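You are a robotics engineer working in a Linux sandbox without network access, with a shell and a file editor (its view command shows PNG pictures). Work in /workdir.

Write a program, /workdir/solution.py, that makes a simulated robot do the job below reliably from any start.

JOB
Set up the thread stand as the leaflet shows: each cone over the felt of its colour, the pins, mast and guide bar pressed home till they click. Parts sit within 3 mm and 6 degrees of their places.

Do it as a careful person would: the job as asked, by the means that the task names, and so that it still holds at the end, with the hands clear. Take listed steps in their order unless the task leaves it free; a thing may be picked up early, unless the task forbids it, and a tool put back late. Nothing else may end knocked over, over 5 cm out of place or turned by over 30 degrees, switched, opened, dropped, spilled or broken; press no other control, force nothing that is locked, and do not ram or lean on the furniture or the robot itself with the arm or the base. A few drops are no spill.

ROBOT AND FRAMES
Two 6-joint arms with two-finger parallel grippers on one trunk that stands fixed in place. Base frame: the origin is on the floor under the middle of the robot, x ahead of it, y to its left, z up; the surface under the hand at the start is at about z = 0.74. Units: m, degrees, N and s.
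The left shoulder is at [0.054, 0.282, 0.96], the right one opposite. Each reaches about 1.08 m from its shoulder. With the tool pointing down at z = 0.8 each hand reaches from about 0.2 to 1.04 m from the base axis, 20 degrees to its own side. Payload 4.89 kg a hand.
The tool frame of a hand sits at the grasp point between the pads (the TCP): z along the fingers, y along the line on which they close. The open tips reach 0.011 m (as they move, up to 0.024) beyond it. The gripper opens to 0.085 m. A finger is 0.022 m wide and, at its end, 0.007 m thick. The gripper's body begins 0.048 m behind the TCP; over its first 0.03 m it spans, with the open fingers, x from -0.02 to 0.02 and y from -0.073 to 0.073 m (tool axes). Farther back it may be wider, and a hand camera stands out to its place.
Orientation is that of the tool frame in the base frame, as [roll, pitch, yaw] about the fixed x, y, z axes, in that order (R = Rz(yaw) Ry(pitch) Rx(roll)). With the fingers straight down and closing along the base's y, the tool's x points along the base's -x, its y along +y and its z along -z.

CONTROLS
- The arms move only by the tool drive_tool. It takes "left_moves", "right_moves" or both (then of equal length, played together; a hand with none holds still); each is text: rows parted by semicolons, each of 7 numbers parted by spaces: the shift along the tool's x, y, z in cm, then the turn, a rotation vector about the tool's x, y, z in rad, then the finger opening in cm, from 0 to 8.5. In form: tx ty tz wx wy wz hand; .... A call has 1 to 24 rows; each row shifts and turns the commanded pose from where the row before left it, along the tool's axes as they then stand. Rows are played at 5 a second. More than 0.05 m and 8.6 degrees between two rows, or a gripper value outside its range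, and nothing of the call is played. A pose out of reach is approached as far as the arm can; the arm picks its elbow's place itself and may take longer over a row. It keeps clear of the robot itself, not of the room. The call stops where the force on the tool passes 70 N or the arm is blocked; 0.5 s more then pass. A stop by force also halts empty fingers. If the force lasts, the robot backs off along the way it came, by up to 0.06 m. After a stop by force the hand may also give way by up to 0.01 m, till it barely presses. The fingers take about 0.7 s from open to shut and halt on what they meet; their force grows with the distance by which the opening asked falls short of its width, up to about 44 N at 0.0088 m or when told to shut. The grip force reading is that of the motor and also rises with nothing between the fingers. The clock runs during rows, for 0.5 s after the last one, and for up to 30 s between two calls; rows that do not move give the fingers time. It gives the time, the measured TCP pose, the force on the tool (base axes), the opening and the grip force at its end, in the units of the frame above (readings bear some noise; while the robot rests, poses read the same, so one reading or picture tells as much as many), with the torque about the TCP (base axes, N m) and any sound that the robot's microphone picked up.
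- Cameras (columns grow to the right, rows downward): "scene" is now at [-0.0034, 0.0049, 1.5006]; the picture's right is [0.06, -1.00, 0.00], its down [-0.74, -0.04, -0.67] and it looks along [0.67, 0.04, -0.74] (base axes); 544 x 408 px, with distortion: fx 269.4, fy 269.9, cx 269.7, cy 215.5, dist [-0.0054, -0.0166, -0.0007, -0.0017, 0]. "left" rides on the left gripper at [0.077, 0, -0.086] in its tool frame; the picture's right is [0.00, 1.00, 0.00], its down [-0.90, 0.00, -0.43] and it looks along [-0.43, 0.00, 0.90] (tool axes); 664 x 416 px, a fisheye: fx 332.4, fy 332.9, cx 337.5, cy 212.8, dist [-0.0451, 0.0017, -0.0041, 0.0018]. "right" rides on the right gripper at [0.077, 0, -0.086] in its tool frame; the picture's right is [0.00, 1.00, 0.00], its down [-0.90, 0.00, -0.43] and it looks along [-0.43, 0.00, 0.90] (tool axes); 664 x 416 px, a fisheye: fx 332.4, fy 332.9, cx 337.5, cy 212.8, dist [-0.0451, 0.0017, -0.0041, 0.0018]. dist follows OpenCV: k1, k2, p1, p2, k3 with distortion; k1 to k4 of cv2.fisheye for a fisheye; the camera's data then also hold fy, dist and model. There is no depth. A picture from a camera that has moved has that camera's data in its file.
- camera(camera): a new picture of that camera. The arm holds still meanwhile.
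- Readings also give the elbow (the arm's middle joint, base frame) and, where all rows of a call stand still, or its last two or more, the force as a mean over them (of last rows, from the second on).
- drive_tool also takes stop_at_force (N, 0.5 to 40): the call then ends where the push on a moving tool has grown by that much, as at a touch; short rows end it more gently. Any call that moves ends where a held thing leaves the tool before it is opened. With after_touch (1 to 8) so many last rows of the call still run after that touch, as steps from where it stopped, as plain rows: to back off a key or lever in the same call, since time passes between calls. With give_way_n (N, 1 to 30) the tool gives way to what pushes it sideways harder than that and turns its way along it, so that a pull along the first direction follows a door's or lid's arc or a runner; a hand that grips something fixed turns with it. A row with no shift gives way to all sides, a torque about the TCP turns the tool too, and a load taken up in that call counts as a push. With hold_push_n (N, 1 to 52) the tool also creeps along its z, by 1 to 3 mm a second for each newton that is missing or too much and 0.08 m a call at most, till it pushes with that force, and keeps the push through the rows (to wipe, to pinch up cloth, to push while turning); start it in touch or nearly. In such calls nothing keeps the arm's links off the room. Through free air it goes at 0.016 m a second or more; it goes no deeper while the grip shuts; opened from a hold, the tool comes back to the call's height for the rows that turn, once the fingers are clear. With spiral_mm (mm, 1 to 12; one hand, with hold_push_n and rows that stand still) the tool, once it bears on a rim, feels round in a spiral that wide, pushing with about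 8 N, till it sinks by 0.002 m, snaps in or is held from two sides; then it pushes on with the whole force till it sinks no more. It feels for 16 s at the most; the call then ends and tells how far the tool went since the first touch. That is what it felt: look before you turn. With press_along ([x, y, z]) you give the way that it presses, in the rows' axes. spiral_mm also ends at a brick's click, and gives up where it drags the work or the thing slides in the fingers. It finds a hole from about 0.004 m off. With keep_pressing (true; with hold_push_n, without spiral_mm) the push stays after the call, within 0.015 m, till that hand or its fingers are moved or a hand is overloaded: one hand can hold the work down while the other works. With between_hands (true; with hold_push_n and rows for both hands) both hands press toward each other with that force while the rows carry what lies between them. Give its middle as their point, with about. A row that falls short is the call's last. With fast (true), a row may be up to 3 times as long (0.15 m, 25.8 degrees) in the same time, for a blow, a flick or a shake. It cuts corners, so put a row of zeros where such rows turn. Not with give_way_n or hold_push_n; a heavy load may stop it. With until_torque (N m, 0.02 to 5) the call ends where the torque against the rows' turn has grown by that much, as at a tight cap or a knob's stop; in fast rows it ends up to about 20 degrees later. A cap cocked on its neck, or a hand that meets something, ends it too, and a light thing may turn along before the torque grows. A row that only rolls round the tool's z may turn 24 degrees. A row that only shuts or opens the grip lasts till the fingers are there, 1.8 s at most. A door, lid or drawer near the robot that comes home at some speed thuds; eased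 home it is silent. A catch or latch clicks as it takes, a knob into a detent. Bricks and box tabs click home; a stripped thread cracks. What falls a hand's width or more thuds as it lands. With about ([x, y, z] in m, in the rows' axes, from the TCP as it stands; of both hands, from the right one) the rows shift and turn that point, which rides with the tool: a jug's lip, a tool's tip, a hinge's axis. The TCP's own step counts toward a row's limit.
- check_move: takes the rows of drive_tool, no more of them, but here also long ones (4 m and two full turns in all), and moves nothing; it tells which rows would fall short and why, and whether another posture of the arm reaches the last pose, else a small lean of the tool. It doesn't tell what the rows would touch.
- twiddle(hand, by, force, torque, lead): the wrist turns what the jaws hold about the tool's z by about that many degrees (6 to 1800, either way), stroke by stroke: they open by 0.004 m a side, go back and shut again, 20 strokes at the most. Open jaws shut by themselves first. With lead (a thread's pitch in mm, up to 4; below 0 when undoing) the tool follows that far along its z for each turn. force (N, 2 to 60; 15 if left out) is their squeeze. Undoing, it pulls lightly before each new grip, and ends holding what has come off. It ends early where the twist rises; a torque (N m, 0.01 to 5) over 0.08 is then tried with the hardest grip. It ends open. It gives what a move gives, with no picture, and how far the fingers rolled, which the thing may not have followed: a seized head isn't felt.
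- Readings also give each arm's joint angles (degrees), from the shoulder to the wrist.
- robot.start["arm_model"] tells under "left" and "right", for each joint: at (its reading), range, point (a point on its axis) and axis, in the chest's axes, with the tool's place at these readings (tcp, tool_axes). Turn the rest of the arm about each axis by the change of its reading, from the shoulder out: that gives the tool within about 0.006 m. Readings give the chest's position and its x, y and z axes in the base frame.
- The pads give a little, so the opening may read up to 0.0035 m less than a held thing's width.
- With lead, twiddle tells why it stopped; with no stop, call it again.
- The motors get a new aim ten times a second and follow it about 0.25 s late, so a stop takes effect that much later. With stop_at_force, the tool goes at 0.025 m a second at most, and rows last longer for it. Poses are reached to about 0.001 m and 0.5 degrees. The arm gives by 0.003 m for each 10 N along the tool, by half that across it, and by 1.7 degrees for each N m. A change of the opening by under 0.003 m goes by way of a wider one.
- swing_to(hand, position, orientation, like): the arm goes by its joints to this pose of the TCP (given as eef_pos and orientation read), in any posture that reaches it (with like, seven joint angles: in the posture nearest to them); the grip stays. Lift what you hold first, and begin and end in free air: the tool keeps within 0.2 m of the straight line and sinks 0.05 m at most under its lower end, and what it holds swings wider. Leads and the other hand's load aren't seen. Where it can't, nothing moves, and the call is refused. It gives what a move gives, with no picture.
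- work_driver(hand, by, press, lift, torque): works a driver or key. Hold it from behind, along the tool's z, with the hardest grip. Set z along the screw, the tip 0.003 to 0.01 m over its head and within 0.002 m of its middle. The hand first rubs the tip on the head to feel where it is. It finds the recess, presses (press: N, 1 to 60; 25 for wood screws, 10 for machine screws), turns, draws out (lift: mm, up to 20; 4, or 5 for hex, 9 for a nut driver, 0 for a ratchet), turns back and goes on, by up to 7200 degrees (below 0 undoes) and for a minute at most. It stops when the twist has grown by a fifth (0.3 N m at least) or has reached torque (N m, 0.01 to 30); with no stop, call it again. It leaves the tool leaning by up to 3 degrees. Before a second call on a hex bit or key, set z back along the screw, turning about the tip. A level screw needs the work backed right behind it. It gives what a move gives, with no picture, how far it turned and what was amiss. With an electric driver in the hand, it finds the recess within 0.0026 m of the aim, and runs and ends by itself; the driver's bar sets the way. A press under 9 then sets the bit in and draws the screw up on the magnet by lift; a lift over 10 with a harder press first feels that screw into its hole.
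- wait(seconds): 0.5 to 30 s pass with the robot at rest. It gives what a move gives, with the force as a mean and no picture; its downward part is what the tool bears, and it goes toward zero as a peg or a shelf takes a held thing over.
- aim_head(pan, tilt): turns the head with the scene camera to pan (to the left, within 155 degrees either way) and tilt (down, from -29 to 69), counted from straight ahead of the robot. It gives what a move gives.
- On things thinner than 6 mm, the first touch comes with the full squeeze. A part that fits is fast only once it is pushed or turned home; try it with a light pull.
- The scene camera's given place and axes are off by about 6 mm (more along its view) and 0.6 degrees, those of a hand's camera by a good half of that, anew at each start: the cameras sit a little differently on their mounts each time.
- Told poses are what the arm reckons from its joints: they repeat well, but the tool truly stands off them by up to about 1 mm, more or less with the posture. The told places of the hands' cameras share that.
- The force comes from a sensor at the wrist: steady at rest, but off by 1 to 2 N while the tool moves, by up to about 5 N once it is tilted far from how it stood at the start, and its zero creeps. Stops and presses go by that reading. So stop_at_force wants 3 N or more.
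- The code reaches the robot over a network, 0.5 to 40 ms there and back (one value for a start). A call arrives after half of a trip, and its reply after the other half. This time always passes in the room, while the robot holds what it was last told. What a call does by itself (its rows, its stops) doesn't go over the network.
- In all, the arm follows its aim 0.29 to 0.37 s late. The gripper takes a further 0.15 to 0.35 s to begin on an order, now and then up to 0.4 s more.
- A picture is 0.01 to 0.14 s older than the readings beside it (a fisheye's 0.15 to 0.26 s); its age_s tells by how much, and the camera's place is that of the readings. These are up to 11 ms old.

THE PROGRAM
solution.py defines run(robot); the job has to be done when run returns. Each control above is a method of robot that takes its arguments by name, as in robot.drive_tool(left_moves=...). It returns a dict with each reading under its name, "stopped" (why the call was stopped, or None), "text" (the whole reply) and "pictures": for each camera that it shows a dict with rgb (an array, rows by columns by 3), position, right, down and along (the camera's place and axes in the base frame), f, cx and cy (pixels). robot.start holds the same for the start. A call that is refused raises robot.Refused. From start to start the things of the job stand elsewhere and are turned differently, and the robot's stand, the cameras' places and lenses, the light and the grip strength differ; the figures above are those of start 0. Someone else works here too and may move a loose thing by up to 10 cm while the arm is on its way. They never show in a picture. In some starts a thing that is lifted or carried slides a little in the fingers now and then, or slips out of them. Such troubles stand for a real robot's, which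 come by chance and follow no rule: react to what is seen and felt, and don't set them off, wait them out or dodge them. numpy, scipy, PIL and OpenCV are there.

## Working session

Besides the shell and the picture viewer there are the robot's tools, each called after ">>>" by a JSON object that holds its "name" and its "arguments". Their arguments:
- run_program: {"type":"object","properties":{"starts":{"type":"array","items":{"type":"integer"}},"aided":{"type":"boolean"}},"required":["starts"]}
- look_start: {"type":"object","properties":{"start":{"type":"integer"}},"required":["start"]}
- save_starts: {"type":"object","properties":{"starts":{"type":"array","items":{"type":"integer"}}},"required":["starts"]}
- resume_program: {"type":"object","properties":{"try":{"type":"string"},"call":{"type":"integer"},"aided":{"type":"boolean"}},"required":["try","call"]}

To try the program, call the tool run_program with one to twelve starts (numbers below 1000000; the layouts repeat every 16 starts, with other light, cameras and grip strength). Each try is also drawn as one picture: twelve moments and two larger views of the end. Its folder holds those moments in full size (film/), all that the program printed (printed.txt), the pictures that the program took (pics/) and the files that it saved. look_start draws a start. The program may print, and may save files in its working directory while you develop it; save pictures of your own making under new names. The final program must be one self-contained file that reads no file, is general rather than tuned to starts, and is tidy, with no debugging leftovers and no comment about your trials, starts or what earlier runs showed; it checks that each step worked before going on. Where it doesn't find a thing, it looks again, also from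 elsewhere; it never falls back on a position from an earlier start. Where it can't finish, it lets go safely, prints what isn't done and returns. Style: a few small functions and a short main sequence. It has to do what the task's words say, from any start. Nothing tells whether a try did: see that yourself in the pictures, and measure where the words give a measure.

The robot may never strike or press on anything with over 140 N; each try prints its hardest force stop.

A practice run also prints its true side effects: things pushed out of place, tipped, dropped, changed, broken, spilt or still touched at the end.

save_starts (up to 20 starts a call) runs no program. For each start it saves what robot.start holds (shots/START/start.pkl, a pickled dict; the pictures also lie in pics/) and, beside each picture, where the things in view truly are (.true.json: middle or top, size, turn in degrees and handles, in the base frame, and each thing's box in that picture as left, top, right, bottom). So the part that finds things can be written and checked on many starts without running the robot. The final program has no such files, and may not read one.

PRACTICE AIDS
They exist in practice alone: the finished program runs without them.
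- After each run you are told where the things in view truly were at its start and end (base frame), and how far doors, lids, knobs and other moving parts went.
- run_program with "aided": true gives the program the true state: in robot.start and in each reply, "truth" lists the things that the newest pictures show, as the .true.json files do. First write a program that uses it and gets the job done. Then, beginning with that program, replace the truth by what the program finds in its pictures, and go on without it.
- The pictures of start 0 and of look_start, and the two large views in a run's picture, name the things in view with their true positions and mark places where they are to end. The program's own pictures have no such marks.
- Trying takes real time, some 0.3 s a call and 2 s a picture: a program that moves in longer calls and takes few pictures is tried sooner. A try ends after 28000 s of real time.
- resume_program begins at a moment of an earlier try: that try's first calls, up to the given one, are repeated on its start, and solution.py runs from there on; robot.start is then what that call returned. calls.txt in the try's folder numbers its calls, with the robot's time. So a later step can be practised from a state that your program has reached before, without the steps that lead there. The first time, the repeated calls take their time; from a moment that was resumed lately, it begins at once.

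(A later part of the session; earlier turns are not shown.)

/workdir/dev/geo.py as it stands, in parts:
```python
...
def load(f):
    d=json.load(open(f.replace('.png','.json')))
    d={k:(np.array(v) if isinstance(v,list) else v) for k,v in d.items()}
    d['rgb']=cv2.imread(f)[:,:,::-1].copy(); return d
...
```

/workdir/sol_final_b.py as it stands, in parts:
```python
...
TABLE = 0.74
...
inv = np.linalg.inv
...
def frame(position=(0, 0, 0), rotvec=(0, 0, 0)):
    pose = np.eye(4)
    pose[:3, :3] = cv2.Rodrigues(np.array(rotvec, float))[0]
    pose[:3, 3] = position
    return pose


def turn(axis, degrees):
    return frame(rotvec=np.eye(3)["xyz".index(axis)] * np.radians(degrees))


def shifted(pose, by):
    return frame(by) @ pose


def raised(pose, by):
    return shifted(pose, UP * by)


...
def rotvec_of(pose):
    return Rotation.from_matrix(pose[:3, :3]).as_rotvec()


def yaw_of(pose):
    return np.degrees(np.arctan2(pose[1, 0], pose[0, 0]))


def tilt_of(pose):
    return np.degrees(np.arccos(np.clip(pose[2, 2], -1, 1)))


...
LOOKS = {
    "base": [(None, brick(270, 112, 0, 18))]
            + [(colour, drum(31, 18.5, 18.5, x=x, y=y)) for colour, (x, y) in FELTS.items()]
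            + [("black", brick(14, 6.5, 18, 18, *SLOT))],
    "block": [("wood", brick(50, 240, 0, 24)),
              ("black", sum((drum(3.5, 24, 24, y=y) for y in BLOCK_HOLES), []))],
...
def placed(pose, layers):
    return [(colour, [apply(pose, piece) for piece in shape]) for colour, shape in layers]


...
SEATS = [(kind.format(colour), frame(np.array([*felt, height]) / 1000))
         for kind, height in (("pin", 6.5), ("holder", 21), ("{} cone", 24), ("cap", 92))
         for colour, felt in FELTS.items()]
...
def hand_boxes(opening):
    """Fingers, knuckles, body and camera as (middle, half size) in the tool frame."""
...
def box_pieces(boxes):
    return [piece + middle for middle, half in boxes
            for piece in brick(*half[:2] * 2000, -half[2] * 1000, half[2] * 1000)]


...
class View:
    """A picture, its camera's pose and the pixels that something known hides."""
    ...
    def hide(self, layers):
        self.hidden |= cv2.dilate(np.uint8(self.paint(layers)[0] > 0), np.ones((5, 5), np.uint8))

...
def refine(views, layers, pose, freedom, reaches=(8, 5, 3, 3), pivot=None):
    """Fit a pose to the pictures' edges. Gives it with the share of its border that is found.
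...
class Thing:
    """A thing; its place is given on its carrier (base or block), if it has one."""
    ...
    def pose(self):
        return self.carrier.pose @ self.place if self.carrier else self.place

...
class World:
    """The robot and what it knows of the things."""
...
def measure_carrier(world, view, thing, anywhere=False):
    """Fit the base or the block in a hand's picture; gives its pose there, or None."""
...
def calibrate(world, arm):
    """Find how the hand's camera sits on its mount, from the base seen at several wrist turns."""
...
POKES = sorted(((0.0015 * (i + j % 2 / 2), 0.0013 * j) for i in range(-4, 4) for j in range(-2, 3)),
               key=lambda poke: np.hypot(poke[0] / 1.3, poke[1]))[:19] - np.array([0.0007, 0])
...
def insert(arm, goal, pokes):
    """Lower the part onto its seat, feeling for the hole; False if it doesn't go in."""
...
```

>>> {"name": "run_program", "arguments": {"starts": [100,101,102,103,116,117,118,119,112,113,114,115], "aided": false}}

```text
start 100: the program ran to its end; ended at 542 s after 295 calls; force stops 0; side effects: none; picture: runs/020_start100/film.png
truly, at the start (base frame, m): thread stand base middle [0.665, -0.085, 0.749], turned 162.0 degrees; black cone holder middle [0.73, 0.073, 0.757], turned -66.0 degrees; yellow thread cone middle [0.813, 0.143, 0.774], turned 164.0 degrees; blue spool cap middle [0.93, -0.224, 0.747], turned 152.0 degrees; black cone holder middle [0.781, 0.353, 0.757], turned -166.0 degrees; green thread cone middle [0.883, -0.102, 0.774], turned -59.0 degrees; blue spool cap middle [0.845, -0.317, 0.747], turned 73.0 degrees; black cone holder middle [0.969, 0.175, 0.757], turned 175.0 degrees; red thread cone middle [0.716, -0.338, 0.774],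 turned -99.0 degrees; blue spool cap middle [0.693, -0.224, 0.747], turned 135.0 degrees; spool pin middle [0.687, 0.254, 0.804], turned -101.0 degrees; spool pin middle [0.741, 0.244, 0.804], turned -101.0 degrees; spool pin middle [0.795, 0.233, 0.804], turned -101.0 degrees; flat mast middle [0.859, 0.221, 0.832], turned -101.0 degrees; orange guide bar middle [0.885, 0.066, 0.748], turned -87.0 degrees; wooden pin block middle [0.775, 0.237, 0.752], turned -101.0 degrees
truly, at the end (base frame, m): thread stand base middle [0.665, -0.085, 0.749], turned 162.0 degrees; black cone holder middle [0.669, -0.071, 0.778], turned -25.0 degrees; yellow thread cone middle [0.752, -0.099, 0.798], turned 72.0 degrees; blue spool cap middle [0.669, -0.072, 0.839], turned -133.0 degrees; black cone holder middle [0.753, -0.099, 0.778], turned 96.0 degrees; green thread cone middle [0.669, -0.072, 0.798], turned -46.0 degrees; blue spool cap middle [0.585, -0.045, 0.839], turned 142.0 degrees; black cone holder middle [0.585, -0.045, 0.778], turned 42.0 degrees; red thread cone middle [0.585, -0.045, 0.798], turned -73.0 degrees; blue spool cap middle [0.753, -0.098, 0.839], turned -152.0 degrees; spool pin middle [0.669, -0.072, 0.798], turned 162.0 degrees; spool pin middle [0.585, -0.045, 0.798], turned 160.0 degrees; flat mast middle [0.653, -0.121, 0.827], turned 163.0 degrees; orange guide bar middle [0.653, -0.121, 0.904], turned -18.0 degrees
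the stand is set up

start 101: the program ran to its end; ended at 556 s after 311 calls; force stops 0; side effects: none; picture: runs/020_start101/film.png
truly, at the start (base frame, m): thread stand base middle [0.46, 0.03, 0.749], turned 84.0 degrees; black cone holder middle [0.448, 0.221, 0.757], turned 96.0 degrees; yellow thread cone middle [0.636, -0.047, 0.774], turned 76.0 degrees; blue spool cap middle [0.664, 0.108, 0.747], turned -122.0 degrees; black cone holder middle [0.743, 0.119, 0.757], turned -98.0 degrees; green thread cone middle [0.769, -0.239, 0.774], turned -22.0 degrees; blue spool cap middle [0.833, -0.068, 0.747], turned 1.0 degrees; black cone holder middle [0.563, 0.348, 0.757], turned -22.0 degrees; red thread cone middle [0.452, -0.234, 0.774], turned 113.0 degrees; blue spool cap middle [0.81, -0.164, 0.747], turned 177.0 degrees; spool pin middle [0.584, 0.215, 0.804], turned -95.0 degrees; spool pin middle [0.638, 0.21, 0.804], turned -95.0 degrees; spool pin middle [0.693, 0.206, 0.804], turned -95.0 degrees; flat mast middle [0.758, 0.2, 0.832], turned -95.0 degrees; orange guide bar middle [0.717, 0.321, 0.748], turned 158.0 degrees; wooden pin block middle [0.673, 0.207, 0.752], turned -95.0 degrees
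truly, at the end (base frame, m): thread stand base middle [0.46, 0.03, 0.749], turned 84.0 degrees; black cone holder middle [0.474, 0.029, 0.778], turned 24.0 degrees; yellow thread cone middle [0.465, -0.059, 0.798], turned 70.0 degrees; blue spool cap middle [0.465, -0.058, 0.839], turned -118.0 degrees; black cone holder middle [0.483, 0.116, 0.778], turned -155.0 degrees; green thread cone middle [0.475, 0.029, 0.798], turned 17.0 degrees; blue spool cap middle [0.484, 0.117, 0.839], turned -22.0 degrees; black cone holder middle [0.465, -0.059, 0.778], turned -30.0 degrees; red thread cone middle [0.484, 0.116, 0.798], turned 137.0 degrees; blue spool cap middle [0.474, 0.029, 0.839], turned 151.0 degrees; spool pin middle [0.465, -0.059, 0.799], turned -96.0 degrees; spool pin middle [0.474, 0.029, 0.799], turned -98.0 degrees; spool pin middle [0.483, 0.117, 0.799], turned -96.0 degrees; flat mast middle [0.422, 0.034, 0.827], turned -96.0 degrees; orange guide bar middle [0.422, 0.034, 0.904], turned 84.0 degrees
the stand is set up

start 102: the program ran to its end; ended at 513 s after 297 calls; force stops 0; side effects: none; picture: runs/020_start102/film.png
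truly, at the start (base frame, m): thread stand base middle [0.68, 0.128, 0.749], turned -87.0 degrees; black cone holder middle [0.526, 0.143, 0.757], turned -36.0 degrees; yellow thread cone middle [0.949, -0.167, 0.774], turned 126.0 degrees; blue spool cap middle [0.875, -0.043, 0.747], turned -176.0 degrees; black cone holder middle [0.419, 0.266, 0.757], turned 62.0 degrees; green thread cone middle [0.792, -0.122, 0.774], turned -105.0 degrees; blue spool cap middle [0.639, -0.068, 0.747], turned -29.0 degrees; black cone holder middle [0.567, 0.34, 0.757], turned 84.0 degrees; red thread cone middle [0.478, -0.001, 0.774], turned 62.0 degrees; blue spool cap middle [0.671, -0.165, 0.747], turned -104.0 degrees; spool pin middle [0.655, 0.321, 0.804], turned -80.0 degrees; spool pin middle [0.709, 0.33, 0.804], turned -80.0 degrees; spool pin middle [0.763, 0.339, 0.804], turned -80.0 degrees; flat mast middle [0.827, 0.35, 0.832], turned -80.0 degrees; orange guide bar middle [0.813, 0.073, 0.748], turned 80.0 degrees; wooden pin block middle [0.743, 0.336, 0.752], turned -80.0 degrees
truly, at the end (base frame, m): thread stand base middle [0.68, 0.128, 0.749], turned -87.0 degrees; black cone holder middle [0.671, 0.039, 0.778], turned -21.0 degrees; yellow thread cone middle [0.661, 0.215, 0.798], turned 160.0 degrees; blue spool cap middle [0.671, 0.039, 0.839], turned 170.0 degrees; black cone holder middle [0.661, 0.215, 0.778], turned 75.0 degrees; green thread cone middle [0.666, 0.126, 0.798], turned -72.0 degrees; blue spool cap middle [0.666, 0.126, 0.839], turned 20.0 degrees; black cone holder middle [0.665, 0.126, 0.778], turned 74.0 degrees; red thread cone middle [0.672, 0.039, 0.798], turned 79.0 degrees; blue spool cap middle [0.661, 0.214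, 0.839], turned -69.0 degrees; spool pin middle [0.661, 0.215, 0.799], turned -87.0 degrees; spool pin middle [0.666, 0.127, 0.799], turned -88.0 degrees; spool pin middle [0.671, 0.039, 0.799], turned -87.0 degrees; flat mast middle [0.718, 0.13, 0.827], turned -86.0 degrees; orange guide bar middle [0.718, 0.13, 0.904], turned 93.0 degrees
the stand is set up

start 103: the program ran to its end; ended at 591 s after 321 calls; force stops 0; side effects: none; picture: runs/020_start103/film.png
truly, at the start (base frame, m): thread stand base middle [0.565, 0.025, 0.749], turned 151.0 degrees; black cone holder middle [0.854, 0.368, 0.757], turned -113.0 degrees; yellow thread cone middle [0.684, -0.31, 0.774], turned 47.0 degrees; blue spool cap middle [0.722, -0.217, 0.747], turned 0.0 degrees; black cone holder middle [0.747, 0.3, 0.757], turned -170.0 degrees; green thread cone middle [0.787, -0.113, 0.774], turned 91.0 degrees; blue spool cap middle [0.911, -0.143, 0.747], turned -108.0 degrees; black cone holder middle [1.044, 0.221, 0.757], turned 154.0 degrees; red thread cone middle [0.602, -0.189, 0.774], turned 149.0 degrees; blue spool cap middle [0.884, -0.063, 0.747], turned 140.0 degrees; spool pin middle [0.643, 0.21, 0.804], turned -88.0 degrees; spool pin middle [0.698, 0.212, 0.804], turned -88.0 degrees; spool pin middle [0.753, 0.214, 0.804], turned -88.0 degrees; flat mast middle [0.818, 0.216, 0.832], turned -88.0 degrees; orange guide bar middle [0.797, 0.057, 0.748], turned 86.0 degrees; wooden pin block middle [0.733, 0.213, 0.752], turned -88.0 degrees
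truly, at the end (base frame, m): thread stand base middle [0.565, 0.025, 0.749], turned 151.0 degrees; black cone holder middle [0.572, 0.038, 0.778], turned -52.0 degrees; yellow thread cone middle [0.649, -0.006, 0.798], turned 78.0 degrees; blue spool cap middle [0.649, -0.005, 0.839], turned 62.0 degrees; black cone holder middle [0.649, -0.005, 0.778], turned -58.0 degrees; green thread cone middle [0.572, 0.038, 0.798], turned 89.0 degrees; blue spool cap middle [0.572, 0.038, 0.839], turned -61.0 degrees; black cone holder middle [0.495, 0.079, 0.778], turned -98.0 degrees; red thread cone middle [0.495, 0.08, 0.798], turned 150.0 degrees; blue spool cap middle [0.495, 0.08, 0.839], turned -174.0 degrees; spool pin middle [0.572, 0.038, 0.799], turned -14.0 degrees; spool pin middle [0.495, 0.08, 0.798], turned -29.0 degrees; flat mast middle [0.547, -0.008, 0.827], turned 151.0 degrees; orange guide bar middle [0.547, -0.008, 0.904], turned 151.0 degrees
the stand is set up

start 116: the program ran to its end; ended at 733 s after 405 calls; force stops 0; side effects: none; picture: runs/020_start116/film.png
truly, at the start (base frame, m): thread stand base middle [0.665, -0.085, 0.749], turned 162.0 degrees; black cone holder middle [0.73, 0.073, 0.757], turned -66.0 degrees; yellow thread cone middle [0.813, 0.143, 0.774], turned 164.0 degrees; blue spool cap middle [0.93, -0.224, 0.747], turned 152.0 degrees; black cone holder middle [0.781, 0.353, 0.757], turned -166.0 degrees; green thread cone middle [0.883, -0.102, 0.774], turned -59.0 degrees; blue spool cap middle [0.845, -0.317, 0.747], turned 73.0 degrees; black cone holder middle [0.969, 0.175, 0.757], turned 175.0 degrees; red thread cone middle [0.716, -0.338, 0.774], turned -99.0 degrees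; blue spool cap middle [0.693, -0.224, 0.747], turned 135.0 degrees; spool pin middle [0.687, 0.254, 0.804], turned -101.0 degrees; spool pin middle [0.741, 0.244, 0.804], turned -101.0 degrees; spool pin middle [0.795, 0.233, 0.804], turned -101.0 degrees; flat mast middle [0.859, 0.221, 0.832], turned -101.0 degrees; orange guide bar middle [0.885, 0.066, 0.748], turned -87.0 degrees; wooden pin block middle [0.775, 0.237, 0.752], turned -101.0 degrees
truly, at the end (base frame, m): thread stand base middle [0.665, -0.085, 0.749], turned 162.0 degrees; black cone holder middle [0.669, -0.072, 0.778], turned -27.0 degrees; yellow thread cone middle [0.754, -0.099, 0.798], turned 71.0 degrees; blue spool cap middle [0.585, -0.044, 0.839], turned -130.0 degrees; black cone holder middle [0.753, -0.099, 0.778], turned 93.0 degrees; green thread cone middle [0.669, -0.072, 0.798], turned -47.0 degrees; blue spool cap middle [0.669, -0.072, 0.839], turned 140.0 degrees; black cone holder middle [0.585, -0.045, 0.778], turned 44.0 degrees; red thread cone middle [0.586, -0.044, 0.798], turned -72.0 degrees; blue spool cap middle [0.752, -0.099, 0.839], turned -152.0 degrees; spool pin middle [0.669, -0.072, 0.798], turned 177.0 degrees; spool pin middle [0.585, -0.045, 0.799], turned -34.0 degrees; flat mast middle [0.653, -0.121, 0.827], turned 162.0 degrees; orange guide bar middle [0.653, -0.121, 0.904], turned -18.0 degrees
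the pin slipped out of the fingers
stopped in row 1 (left hand): the held thing left the tool; the commanded pose is now the measured one
the stand is set up

start 117: the program ran to its end; ended at 524 s after 296 calls; force stops 0; side effects: none; picture: runs/020_start117/film.png
truly, at the start (base frame, m): thread stand base middle [0.46, 0.03, 0.749], turned 84.0 degrees; black cone holder middle [0.448, 0.221, 0.757], turned 96.0 degrees; yellow thread cone middle [0.636, -0.047, 0.774], turned 76.0 degrees; blue spool cap middle [0.664, 0.108, 0.747], turned -122.0 degrees; black cone holder middle [0.743, 0.119, 0.757], turned -98.0 degrees; green thread cone middle [0.769, -0.239, 0.774], turned -22.0 degrees; blue spool cap middle [0.833, -0.068, 0.747], turned 1.0 degrees; black cone holder middle [0.563, 0.348, 0.757], turned -22.0 degrees; red thread cone middle [0.452, -0.234, 0.774], turned 113.0 degrees; blue spool cap middle [0.81, -0.164, 0.747], turned 177.0 degrees; spool pin middle [0.584, 0.215, 0.804], turned -95.0 degrees; spool pin middle [0.638, 0.21, 0.804], turned -95.0 degrees; spool pin middle [0.693, 0.206, 0.804], turned -95.0 degrees; flat mast middle [0.758, 0.2, 0.832], turned -95.0 degrees; orange guide bar middle [0.717, 0.321, 0.748], turned 158.0 degrees; wooden pin block middle [0.673, 0.207, 0.752], turned -95.0 degrees
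truly, at the end (base frame, m): thread stand base middle [0.46, 0.03, 0.749], turned 84.0 degrees; black cone holder middle [0.474, 0.029, 0.778], turned 24.0 degrees; yellow thread cone middle [0.465, -0.059, 0.798], turned 70.0 degrees; blue spool cap middle [0.466, -0.059, 0.839], turned -118.0 degrees; green thread cone middle [0.475, 0.03, 0.798], turned 17.0 degrees; blue spool cap middle [0.484, 0.116, 0.839], turned -22.0 degrees; black cone holder middle [0.465, -0.059, 0.778], turned -26.0 degrees; red thread cone middle [0.483, 0.117, 0.798], turned 151.0 degrees; blue spool cap middle [0.474, 0.029, 0.839], turned 150.0 degrees; spool pin middle [0.465, -0.059, 0.799], turned -96.0 degrees; spool pin middle [0.474, 0.029, 0.798], turned -95.0 degrees; spool pin middle [0.483, 0.116, 0.799], turned -96.0 degrees; flat mast middle [0.422, 0.034, 0.827], turned -96.0 degrees; orange guide bar middle [0.422, 0.034, 0.904], turned 84.0 degrees
the stand is set up

start 118: the program ran to its end; ended at 499 s after 296 calls; force stops 0; side effects: none; picture: runs/020_start118/film.png
truly, at the start (base frame, m): thread stand base middle [0.68, 0.128, 0.749], turned -87.0 degrees; black cone holder middle [0.526, 0.143, 0.757], turned -36.0 degrees; yellow thread cone middle [0.949, -0.167, 0.774], turned 126.0 degrees; blue spool cap middle [0.875, -0.043, 0.747], turned -176.0 degrees; black cone holder middle [0.419, 0.266, 0.757], turned 62.0 degrees; green thread cone middle [0.792, -0.122, 0.774], turned -105.0 degrees; blue spool cap middle [0.639, -0.068, 0.747], turned -29.0 degrees; black cone holder middle [0.567, 0.34, 0.757], turned 84.0 degrees; red thread cone middle [0.478, -0.001, 0.774], turned 62.0 degrees; blue spool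 cap middle [0.671, -0.165, 0.747], turned -104.0 degrees; spool pin middle [0.655, 0.321, 0.804], turned -80.0 degrees; spool pin middle [0.709, 0.33, 0.804], turned -80.0 degrees; spool pin middle [0.763, 0.339, 0.804], turned -80.0 degrees; flat mast middle [0.827, 0.35, 0.832], turned -80.0 degrees; orange guide bar middle [0.813, 0.073, 0.748], turned 80.0 degrees; wooden pin block middle [0.743, 0.336, 0.752], turned -80.0 degrees
truly, at the end (base frame, m): thread stand base middle [0.68, 0.128, 0.749], turned -87.0 degrees; black cone holder middle [0.671, 0.039, 0.778], turned -23.0 degrees; yellow thread cone middle [0.662, 0.215, 0.798], turned 174.0 degrees; blue spool cap middle [0.671, 0.039, 0.839], turned 171.0 degrees; black cone holder middle [0.661, 0.215, 0.778], turned 71.0 degrees; green thread cone middle [0.666, 0.127, 0.798], turned -67.0 degrees; blue spool cap middle [0.666, 0.127, 0.839], turned 27.0 degrees; black cone holder middle [0.666, 0.127, 0.778], turned 96.0 degrees; red thread cone middle [0.67, 0.038, 0.798], turned 50.0 degrees; blue spool cap middle [0.661, 0.215, 0.839], turned -69.0 degrees; spool pin middle [0.661, 0.215, 0.799], turned -87.0 degrees; spool pin middle [0.666, 0.127, 0.799], turned -87.0 degrees; spool pin middle [0.671, 0.039, 0.799], turned -102.0 degrees; flat mast middle [0.718, 0.13, 0.827], turned -87.0 degrees; orange guide bar middle [0.718, 0.13, 0.904], turned 93.0 degrees
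the stand is set up

start 119: the program ran to its end; ended at 610 s after 327 calls; force stops 0; side effects: none; picture: runs/020_start119/film.png
truly, at the start (base frame, m): thread stand base middle [0.565, 0.025, 0.749], turned 151.0 degrees; black cone holder middle [0.854, 0.368, 0.757], turned -113.0 degrees; yellow thread cone middle [0.684, -0.31, 0.774], turned 47.0 degrees; blue spool cap middle [0.722, -0.217, 0.747], turned 0.0 degrees; black cone holder middle [0.747, 0.3, 0.757], turned -170.0 degrees; green thread cone middle [0.787, -0.113, 0.774], turned 91.0 degrees; blue spool cap middle [0.911, -0.143, 0.747], turned -108.0 degrees; black cone holder middle [1.044, 0.221, 0.757], turned 154.0 degrees; red thread cone middle [0.602, -0.189, 0.774], turned 149.0 degrees; blue spool cap middle [0.884, -0.063, 0.747], turned 140.0 degrees; spool pin middle [0.643, 0.21, 0.804], turned -88.0 degrees; spool pin middle [0.698, 0.212, 0.804], turned -88.0 degrees; spool pin middle [0.753, 0.214, 0.804], turned -88.0 degrees; flat mast middle [0.818, 0.216, 0.832], turned -88.0 degrees; orange guide bar middle [0.797, 0.057, 0.748], turned 86.0 degrees; wooden pin block middle [0.733, 0.213, 0.752], turned -88.0 degrees
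truly, at the end (base frame, m): thread stand base middle [0.565, 0.025, 0.749], turned 151.0 degrees; black cone holder middle [0.571, 0.037, 0.778], turned -49.0 degrees; yellow thread cone middle [0.65, -0.004, 0.798], turned 78.0 degrees; blue spool cap middle [0.649, -0.005, 0.839], turned 62.0 degrees; black cone holder middle [0.649, -0.005, 0.778], turned -147.0 degrees; green thread cone middle [0.573, 0.037, 0.798], turned 92.0 degrees; blue spool cap middle [0.572, 0.037, 0.839], turned -61.0 degrees; black cone holder middle [0.495, 0.08, 0.778], turned -97.0 degrees; red thread cone middle [0.495, 0.08, 0.798], turned 151.0 degrees; blue spool cap middle [0.495, 0.08, 0.839], turned 166.0 degrees; spool pin middle [0.572, 0.038, 0.799], turned -14.0 degrees; spool pin middle [0.495, 0.08, 0.799], turned -29.0 degrees; flat mast middle [0.547, -0.008, 0.827], turned 152.0 degrees; orange guide bar middle [0.547, -0.008, 0.904], turned 151.0 degrees
the stand is set up

start 112: the program ran to its end; ended at 508 s after 294 calls; force stops 0; side effects: none; picture: runs/020_start112/film.png
truly, at the start (base frame, m): thread stand base middle [0.695, 0.058, 0.749], turned -89.0 degrees; black cone holder middle [0.826, 0.428, 0.757], turned -139.0 degrees; yellow thread cone middle [0.86, -0.289, 0.774], turned -164.0 degrees; blue spool cap middle [0.69, -0.341, 0.747], turned 16.0 degrees; black cone holder middle [0.565, 0.278, 0.757], turned -143.0 degrees; green thread cone middle [0.454, -0.112, 0.774], turned 33.0 degrees; blue spool cap middle [0.794, -0.134, 0.747], turned 12.0 degrees; black cone holder middle [0.599, 0.426, 0.757], turned -102.0 degrees; red thread cone middle [0.538, 0.09, 0.774], turned 180.0 degrees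; blue spool cap middle [0.789, -0.317, 0.747], turned -66.0 degrees; spool pin middle [0.666, 0.308, 0.804], turned -104.0 degrees; spool pin middle [0.719, 0.294, 0.804], turned -104.0 degrees; spool pin middle [0.772, 0.281, 0.804], turned -104.0 degrees; flat mast middle [0.835, 0.264, 0.832], turned -104.0 degrees; orange guide bar middle [0.833, 0.015, 0.748], turned -119.0 degrees; wooden pin block middle [0.753, 0.286, 0.752], turned -104.0 degrees
truly, at the end (base frame, m): thread stand base middle [0.695, 0.058, 0.749], turned -89.0 degrees; black cone holder middle [0.682, -0.03, 0.778], turned -155.0 degrees; yellow thread cone middle [0.68, 0.145, 0.798], turned -133.0 degrees; blue spool cap middle [0.681, 0.146, 0.839], turned 18.0 degrees; black cone holder middle [0.681, 0.058, 0.778], turned -146.0 degrees; green thread cone middle [0.681, 0.058, 0.798], turned 64.0 degrees; blue spool cap middle [0.681, 0.058, 0.839], turned -20.0 degrees; black cone holder middle [0.68, 0.146, 0.778], turned -109.0 degrees; red thread cone middle [0.681, -0.03, 0.798], turned 152.0 degrees; blue spool cap middle [0.682, -0.03, 0.839], turned -65.0 degrees; spool pin middle [0.68, 0.146, 0.799], turned -103.0 degrees; spool pin middle [0.681, 0.058, 0.799], turned -104.0 degrees; spool pin middle [0.682, -0.03, 0.799], turned -88.0 degrees; flat mast middle [0.733, 0.059, 0.827], turned -89.0 degrees; orange guide bar middle [0.733, 0.059, 0.904], turned -89.0 degrees
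the stand is set up

start 113: the program ran to its end; ended at 620 s after 330 calls; force stops 0; side effects: none; picture: runs/020_start113/film.png
truly, at the start (base frame, m): thread stand base middle [0.648, 0.089, 0.749], turned 24.0 degrees; black cone holder middle [0.551, 0.247, 0.757], turned 124.0 degrees; yellow thread cone middle [0.946, -0.047, 0.774], turned 36.0 degrees; blue spool cap middle [1.044, -0.192, 0.747], turned -74.0 degrees; black cone holder middle [0.672, 0.457, 0.757], turned -12.0 degrees; green thread cone middle [0.688, -0.274, 0.774], turned 101.0 degrees; blue spool cap middle [0.866, 0.015, 0.747], turned 45.0 degrees; black cone holder middle [0.844, 0.432, 0.757], turned -120.0 degrees; red thread cone middle [0.643, -0.129, 0.774], turned 33.0 degrees; blue spool cap middle [0.865, -0.179, 0.747], turned 152.0 degrees; spool pin middle [0.735, 0.314, 0.804], turned -82.0 degrees; spool pin middle [0.79, 0.321, 0.804], turned -82.0 degrees; spool pin middle [0.844, 0.329, 0.804], turned -82.0 degrees; flat mast middle [0.909, 0.338, 0.832], turned -82.0 degrees; orange guide bar middle [0.929, 0.116, 0.748], turned -147.0 degrees; wooden pin block middle [0.825, 0.326, 0.752], turned -82.0 degrees
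truly, at the end (base frame, m): thread stand base middle [0.648, 0.09, 0.749], turned 24.0 degrees; black cone holder middle [0.654, 0.077, 0.778], turned 51.0 degrees; yellow thread cone middle [0.574, 0.041, 0.798], turned 106.0 degrees; blue spool cap middle [0.654, 0.077, 0.839], turned 25.0 degrees; black cone holder middle [0.574, 0.041, 0.778], turned -84.0 degrees; green thread cone middle [0.654, 0.078, 0.798], turned 170.0 degrees; blue spool cap middle [0.574, 0.04, 0.839], turned 25.0 degrees; black cone holder middle [0.734, 0.113, 0.778], turned 158.0 degrees; red thread cone middle [0.734, 0.112, 0.798], turned 43.0 degrees; blue spool cap middle [0.734, 0.113, 0.839], turned -92.0 degrees; spool pin middle [0.573, 0.041, 0.799], turned -156.0 degrees; spool pin middle [0.654, 0.077, 0.798], turned -156.0 degrees; flat mast middle [0.632, 0.124, 0.827], turned -156.0 degrees; orange guide bar middle [0.632, 0.124, 0.904], turned -156.0 degrees
the stand is set up

start 114: the program ran to its end; ended at 780 s after 403 calls; force stops 0; side effects: none; picture: runs/020_start114/film.png
truly, at the start (base frame, m): thread stand base middle [0.59, 0.031, 0.749], turned -3.0 degrees; black cone holder middle [0.737, 0.312, 0.757], turned 69.0 degrees; yellow thread cone middle [0.884, -0.138, 0.774], turned -88.0 degrees; blue spool cap middle [0.798, -0.097, 0.747], turned 36.0 degrees; black cone holder middle [0.52, 0.321, 0.757], turned 82.0 degrees; green thread cone middle [0.602, -0.136, 0.774], turned -177.0 degrees; blue spool cap middle [0.779, -0.317, 0.747], turned 100.0 degrees; black cone holder middle [0.841, 0.43, 0.757], turned 151.0 degrees; red thread cone middle [0.801, 0.066, 0.774], turned -128.0 degrees; blue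 spool cap middle [0.663, -0.142, 0.747], turned -176.0 degrees; spool pin middle [0.56, 0.168, 0.804], turned -86.0 degrees; spool pin middle [0.615, 0.172, 0.804], turned -86.0 degrees; spool pin middle [0.67, 0.175, 0.804], turned -86.0 degrees; flat mast middle [0.734, 0.179, 0.832], turned -86.0 degrees; orange guide bar middle [0.948, 0.169, 0.748], turned -105.0 degrees; wooden pin block middle [0.65, 0.174, 0.752], turned -86.0 degrees
truly, at the end (base frame, m): thread stand base middle [0.59, 0.031, 0.749], turned -3.0 degrees; black cone holder middle [0.589, 0.017, 0.778], turned -24.0 degrees; yellow thread cone middle [0.5, 0.021, 0.798], turned 93.0 degrees; blue spool cap middle [0.501, 0.021, 0.839], turned 109.0 degrees; black cone holder middle [0.501, 0.02, 0.778], turned -17.0 degrees; green thread cone middle [0.589, 0.017, 0.798], turned -150.0 degrees; blue spool cap middle [0.589, 0.017, 0.839], turned -160.0 degrees; black cone holder middle [0.677, 0.013, 0.778], turned 43.0 degrees; red thread cone middle [0.677, 0.014, 0.798], turned -116.0 degrees; blue spool cap middle [0.677, 0.013, 0.839], turned -104.0 degrees; spool pin middle [0.501, 0.021, 0.798], turned -22.0 degrees; spool pin middle [0.589, 0.017, 0.798], turned -34.0 degrees; flat mast middle [0.591, 0.069, 0.827], turned 177.0 degrees; orange guide bar middle [0.591, 0.069, 0.904], turned -2.0 degrees
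the holder slipped out of the fingers
the yellow cone slipped out of the fingers
the stand is set up

start 115: the program ran to its end; ended at 588 s after 326 calls; force stops 0; side effects: none; picture: runs/020_start115/film.png
truly, at the start (base frame, m): thread stand base middle [0.732, 0.013, 0.749], turned -86.0 degrees; black cone holder middle [0.764, 0.45, 0.757], turned -150.0 degrees; yellow thread cone middle [0.757, -0.189, 0.774], turned 177.0 degrees; blue spool cap middle [0.86, -0.305, 0.747], turned -172.0 degrees; black cone holder middle [0.457, 0.263, 0.757], turned 31.0 degrees; green thread cone middle [0.474, -0.107, 0.774], turned 22.0 degrees; blue spool cap middle [0.657, -0.274, 0.747], turned -95.0 degrees; black cone holder middle [0.556, 0.205, 0.757], turned -107.0 degrees; red thread cone middle [0.613, 0.115, 0.774], turned 81.0 degrees; blue spool cap middle [0.898, 0.024, 0.747], turned 169.0 degrees; spool pin middle [0.677, 0.323, 0.804], turned -111.0 degrees; spool pin middle [0.728, 0.304, 0.804], turned -111.0 degrees; spool pin middle [0.78, 0.284, 0.804], turned -111.0 degrees; flat mast middle [0.84, 0.262, 0.832], turned -111.0 degrees; orange guide bar middle [0.611, -0.074, 0.748], turned 82.0 degrees; wooden pin block middle [0.761, 0.291, 0.752], turned -111.0 degrees
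truly, at the end (base frame, m): thread stand base middle [0.732, 0.013, 0.749], turned -86.0 degrees; black cone holder middle [0.725, -0.076, 0.778], turned -153.0 degrees; yellow thread cone middle [0.712, 0.099, 0.798], turned -165.0 degrees; blue spool cap middle [0.725, -0.076, 0.839], turned -167.0 degrees; black cone holder middle [0.712, 0.1, 0.778], turned 26.0 degrees; green thread cone middle [0.717, 0.012, 0.798], turned 26.0 degrees; blue spool cap middle [0.712, 0.1, 0.839], turned -91.0 degrees; black cone holder middle [0.718, 0.012, 0.778], turned -103.0 degrees; red thread cone middle [0.724, -0.076, 0.798], turned 56.0 degrees; blue spool cap middle [0.718, 0.012, 0.839], turned -136.0 degrees; spool pin middle [0.712, 0.1, 0.799], turned -116.0 degrees; spool pin middle [0.718, 0.012, 0.799], turned -103.0 degrees; flat mast middle [0.77, 0.016, 0.827], turned -86.0 degrees; orange guide bar middle [0.77, 0.016, 0.904], turned 95.0 degrees
the stand is set up
```

View /workdir/runs/020_start116/film.png

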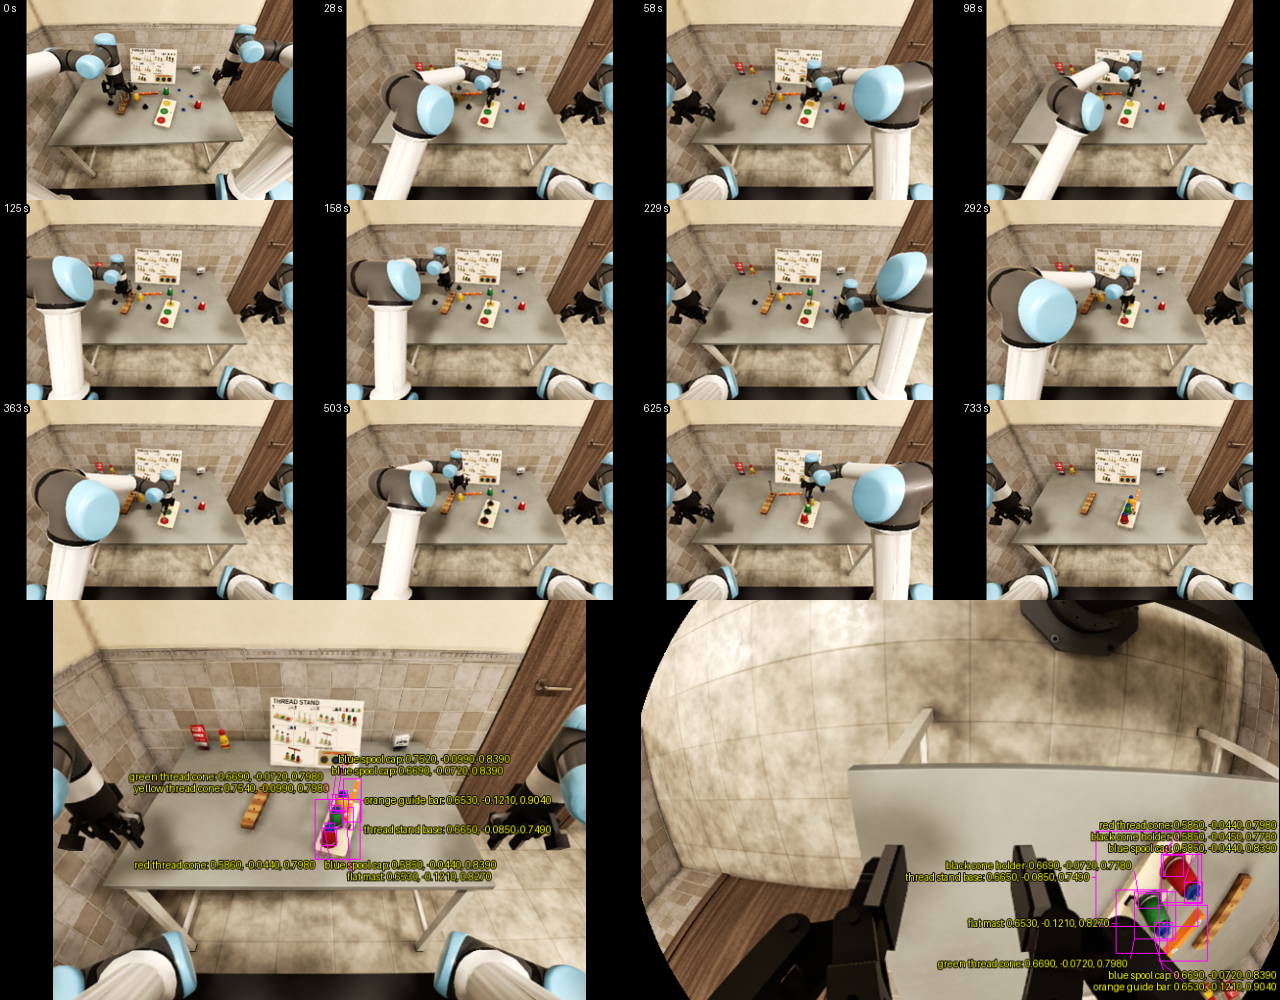

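View /workdir/runs/020_start114/film.png

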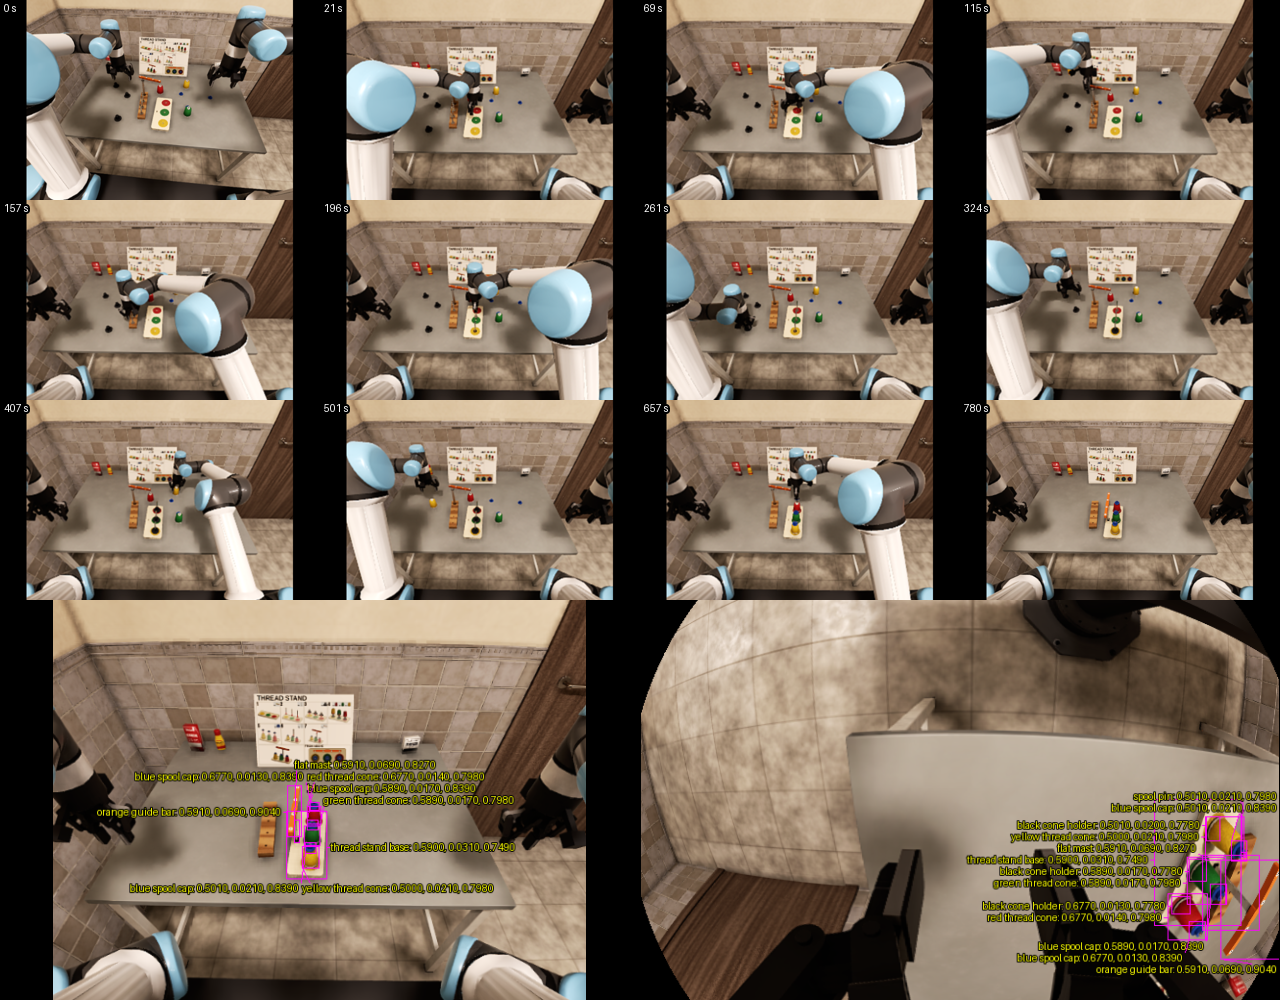

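```bash
cd /workdir; grep -v -E "s (drive_tool|wait|camera)$" runs/020_start116/calls.txt | cut -c1-160 | head -50; ls runs/020_start116/pics | grep png | tr '\n' ' '
```

```text
1 1.1 s aim_head
000_left.png 000_right.png 000_scene.png 005_scene.png 009_left.png 013_left.png 017_left.png 020_left.png 025_right.png 029_right.png 033_right.png 036_right.png 039_scene.png 043_left.png 047_left.png 057_left.png 068_left.png 072_left.png 081_left.png 092_left.png 096_left.png 109_right.png 113_right.png 116_right.png 131_right.png 135_right.png 138_right.png 157_left.png 178_left.png 200_left.png 237_left.png 241_left.png 249_left.png 256_left.png 261_right.png 270_right.png 276_right.png 281_left.png 290_left.png 296_left.png 300_left.png 308_left.png 314_left.png 320_right.png 328_right.png 335_right.png 338_right.png 346_right.png 352_right.png 356_right.png 364_right.png 370_right.png 373_right.png 382_right.png 388_right.png 391_right.png 399_right.png 405_right.png 410_left.png 418_left.png 428_left.png 431_left.png 439_left.png 448_left.png 
```

```bash
cd /workdir && python3 - <<'EOF'
import cv2, numpy as np
d='runs/020_start116/pics/'
names=['096_left','138_right','157_left','178_left','200_left','237_left']
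ims=[]
for n in names:
    im=cv2.imread(d+n+'.png')
    if n in('157_left','178_left','200_left'):
        im=cv2.resize(im[150:358,171:503],(664,416),interpolation=cv2.INTER_CUBIC)
    cv2.putText(im,n,(5,20),0,0.7,(0,255,255),2); ims.append(im)
cv2.imwrite('o.png',np.vstack([np.hstack(ims[i:i+2]) for i in (0,2,4)]))
EOF
sed -n 84,215p runs/020_start116/calls.txt | awk '{printf "%s:%s%s ", $1,$2,substr($4,1,1)}'; cat runs/020_start116/pics/157_left.json | head -c 600
```

```text
84:163.2d 85:168.5d 86:172.9d 87:173.9w 88:174.0c 89:178.2d 90:179.2w 91:179.2c 92:183.4d 93:184.4w 94:184.5c 95:215.7d 96:216.7d 97:218.3d 98:219.7d 99:220.9d 100:221.9d 101:225.1d 102:227.0d 103:228.7d 104:231.1d 105:235.4d 106:236.4w 107:236.4c 108:240.6d 109:241.6w 110:241.6c 111:245.8d 112:246.8w 113:246.8c 114:258.2d 115:259.3d 116:260.8d 117:262.4d 118:263.6d 119:264.6d 120:270.2d 121:273.7d 122:277.9d 123:279.3d 124:280.5d 125:282.5d 126:286.6d 127:292.1d 128:293.1w 129:293.1c 130:294.4d 131:298.0d 132:299.0d 133:300.8d 134:301.8d 135:303.5d 136:304.5d 137:306.4d 138:307.4d 139:309.1d 140:310.1d 141:311.9d 142:312.9d 143:314.8d 144:315.8d 145:317.5d 146:318.7d 147:320.1d 148:321.1w 149:321.1c 150:322.3d 151:325.9d 152:326.9d 153:328.6d 154:329.6d 155:331.5d 156:332.5d 157:334.3d 158:335.3d 159:337.3d 160:338.3d 161:340.0d 162:341.0d 163:342.9d 164:343.9d 165:345.7d 166:346.9d 167:348.2d 168:349.2w 169:349.3c 170:350.4d 171:354.3d 172:355.3d 173:357.0d 174:358.0d 175:359.8d 176:360.8d 177:362.7d 178:363.7d 179:365.5d 180:366.5d 181:368.2d 182:369.2d 183:371.1d 184:372.2d 185:374.1d 186:375.1d 187:377.1d 188:378.1d 189:379.9d 190:380.9d 191:382.9d 192:384.0d 193:385.7d 194:386.7d 195:388.5d 196:389.6d 197:391.4d 198:392.4d 199:394.7d 200:396.9d 201:398.8d 202:400.2d 203:401.2w 204:401.2c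 205:405.9d 206:407.0w 207:407.0c 208:408.2d 209:409.9d 210:411.9d 211:413.1d 212:413.9d 213:418.7d 214:419.7w 215:419.7c {"position": [0.6133, 0.0272, 0.9567], "right": [0.9519, -0.3062, -0.0017], "down": [-0.2763, -0.8613, 0.4266], "along": [-0.1321, -0.4056, -0.9045], "f": 332.4, "cx": 337.5, "cy": 212.8, "fy": 332.9, "dist": [-0.0451, 0.0017, -0.0041, 0.0018], "model": "fisheye", "age_s": 0.171}
```

View /workdir/o.png

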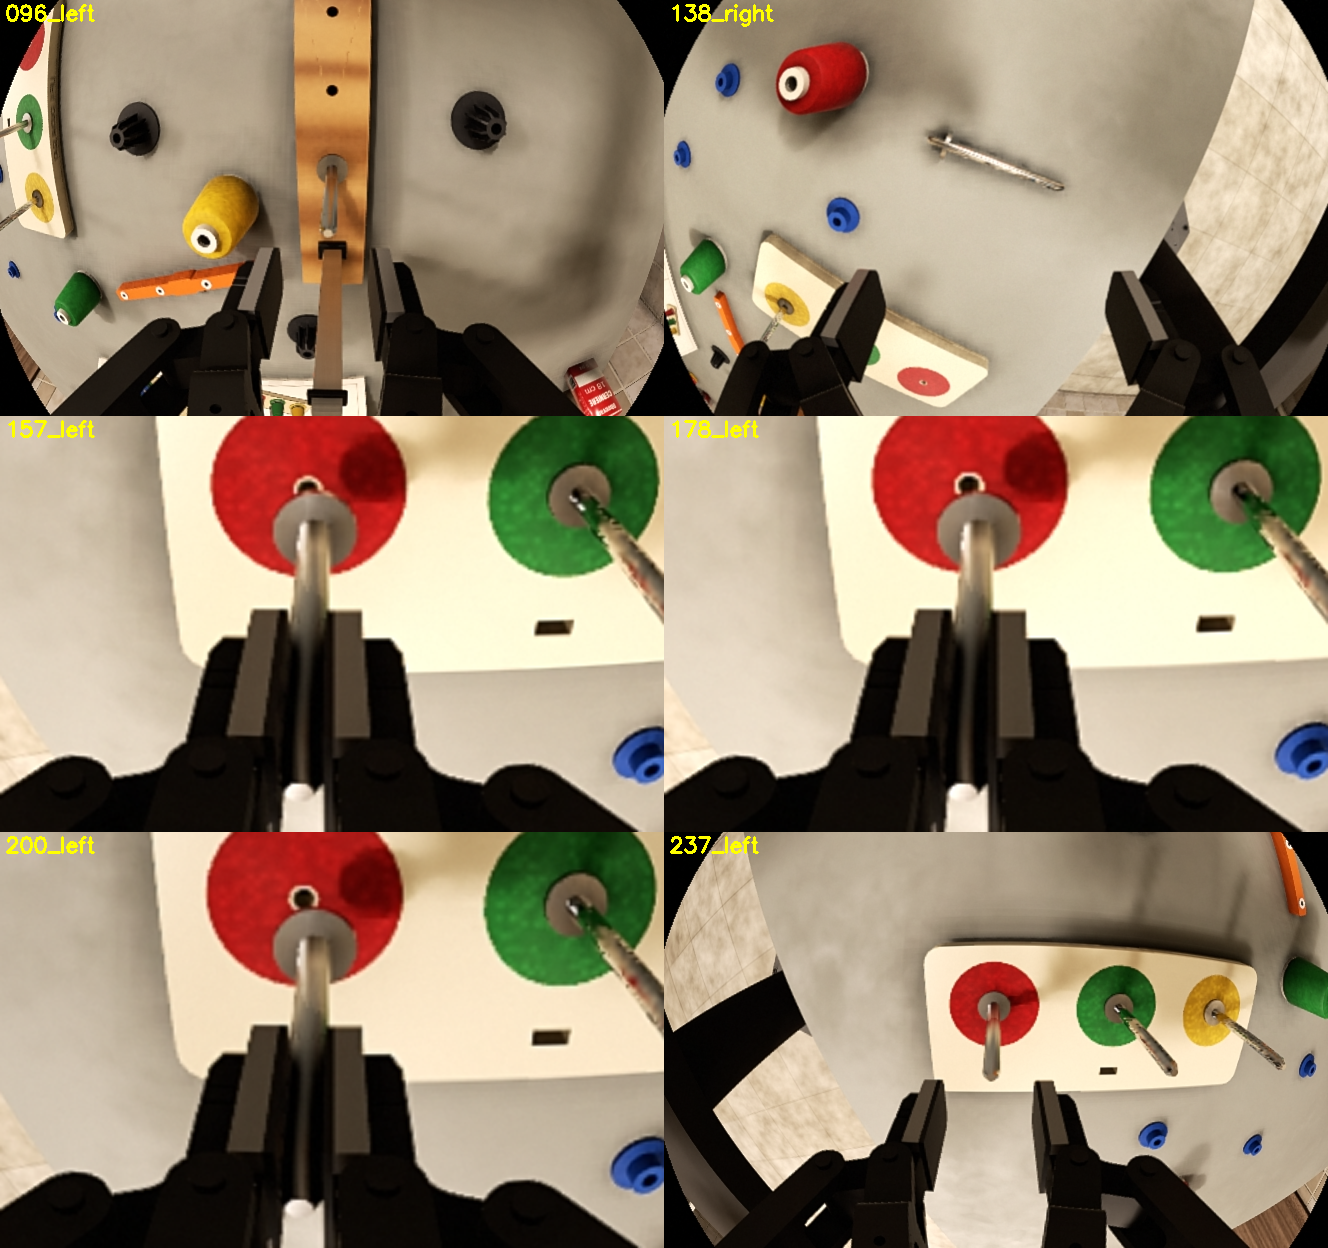

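```bash
cd /workdir && cat > dev/t20.py <<'EOF'
import sys, json, cv2, numpy as np
sys.path.insert(0,'/workdir')
import sol_final_b as S
from sol_final_b import *
d='runs/020_start116/pics/'
def pic(n):
    p=json.load(open(d+n+'.json')); p['rgb']=cv2.imread(d+n+'.png')[...,::-1].copy(); return p
right=np.array([0,1.,0]); along=np.array([-0.43,0,0.90]); along/=np.linalg.norm(along); down=np.cross(along,right)
M=frame((0.077,0,-0.086)); M[:3,:3]=np.array([right,down,along]).T
class A: pass
class W:
    def __init__(s,names):
        s.names=list(names); s.base=Thing('base',frame((0.665,-0.085,TABLE))@turn('z',162)); s.parts=[]; s.block=Thing('block')
    def look_over(s,arm,*a):
        v=View(pic(s.names.pop(0)),arm.correction); tool=v.told@inv(M)
        v.hide(placed(tool,[(None,box_pieces(hand_boxes(0.085)[[0,3,4,5,6,7,8]]))])); return v
    carried=World.carried
    def spot(s,*a): return []
w=W(['009_left','013_left','017_left','020_left']); arm=A(); arm.correction=np.eye(4)
calibrate(w,arm)
print('corr',(arm.correction[:3,3]*1000).round(2),np.degrees(rotvec_of(arm.correction)).round(2),'base',w.base.pose[:3,3].round(4),yaw_of(w.base.pose))
ims=[]
for n,seat in (('057_left',0),('081_left',1),('157_left',2),('178_left',2),('200_left',2)):
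    v=View(pic(n),arm.correction); tool=v.told@inv(M)
    v.hide(placed(tool,[(None,box_pieces(hand_boxes(0.007)[[0,3,4,5,6,7,8]]))]))
    hole=w.base.pose@SEATS[seat][1]
    believed=raised(hole,0.0115+0.022)
    print(n,'tool lean',round(180-tilt_of(tool),2),'believed foot in tool',((inv(tool)@believed)[:3,3]*1000).round(1))
    best=None
    for dy in (-4,-2,0,2,4):
      for dx in (-4,0,4):
        st=shifted(believed,tool[:3,:3]@np.array([dx,dy,0])/1000)
        p,sh=refine([v],LOOKS['pin'],st,(3,3,0.3,0.1,0.1,0.1),(6,3,3))
        if best is None or sh>best[1]: best=(p,sh)
    print('   pin fit',((inv(tool)@best[0])[:3,3]*1000).round(1),round(best[1],2))
    v.hide(placed(best[0],LOOKS['pin']))
    b=measure_carrier(w,v,w.base); hole=b@SEATS[seat][1]
    print('   hole in tool',((inv(tool)@raised(hole,0.0335))[:3,3]*1000).round(1))
print(POKES[:19]*1000)
EOF
python3 dev/t20.py
```

```text
corr [5.15 1.38 5.02] [-0.15 -0.07 -0.  ] base [ 0.6658 -0.0857  0.74  ] 162.00666136783667
057_left tool lean 0.65 believed foot in tool [ 2.6 -0.7 89.2]
   pin fit [ 0.4 -0.1 89.3] 0.87
   hole in tool [ 2.9 -0.7 89.4]
081_left tool lean 0.52 believed foot in tool [ 0.2 -3.5 91.8]
   pin fit [ 0.2 -0.3 91.9] 0.89
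   hole in tool [ 0.1 -3.6 91.8]
157_left tool lean 0.3 believed foot in tool [-1.  -3.1 90.4]
   pin fit [-0.2  0.  90.5] 0.98
   hole in tool [-1.5 -3.1 90.1]
178_left tool lean 0.21 believed foot in tool [-0.2 -3.9 90.6]
   pin fit [-0.2 -0.1 90.6] 0.96
   hole in tool [-0.3 -3.9 90.3]
200_left tool lean 0.23 believed foot in tool [ 0.6 -4.3 90.4]
   pin fit [-0.4 -0.1 90.4] 0.91
   hole in tool [ 0.7 -4.4 90.2]
[[-0.7   0.  ]
 [-2.2   0.  ]
 [ 0.8   0.  ]
 [-1.45 -1.3 ]
 [-1.45  1.3 ]
 [ 0.05 -1.3 ]
 [ 0.05  1.3 ]
 [-2.95 -1.3 ]
 [-2.95  1.3 ]
 [ 1.55 -1.3 ]
 [ 1.55  1.3 ]
 [-3.7   0.  ]
 [ 2.3   0.  ]
 [-0.7  -2.6 ]
 [-0.7   2.6 ]
 [-2.2  -2.6 ]
 [-2.2   2.6 ]
 [ 0.8  -2.6 ]
 [ 0.8   2.6 ]]
```

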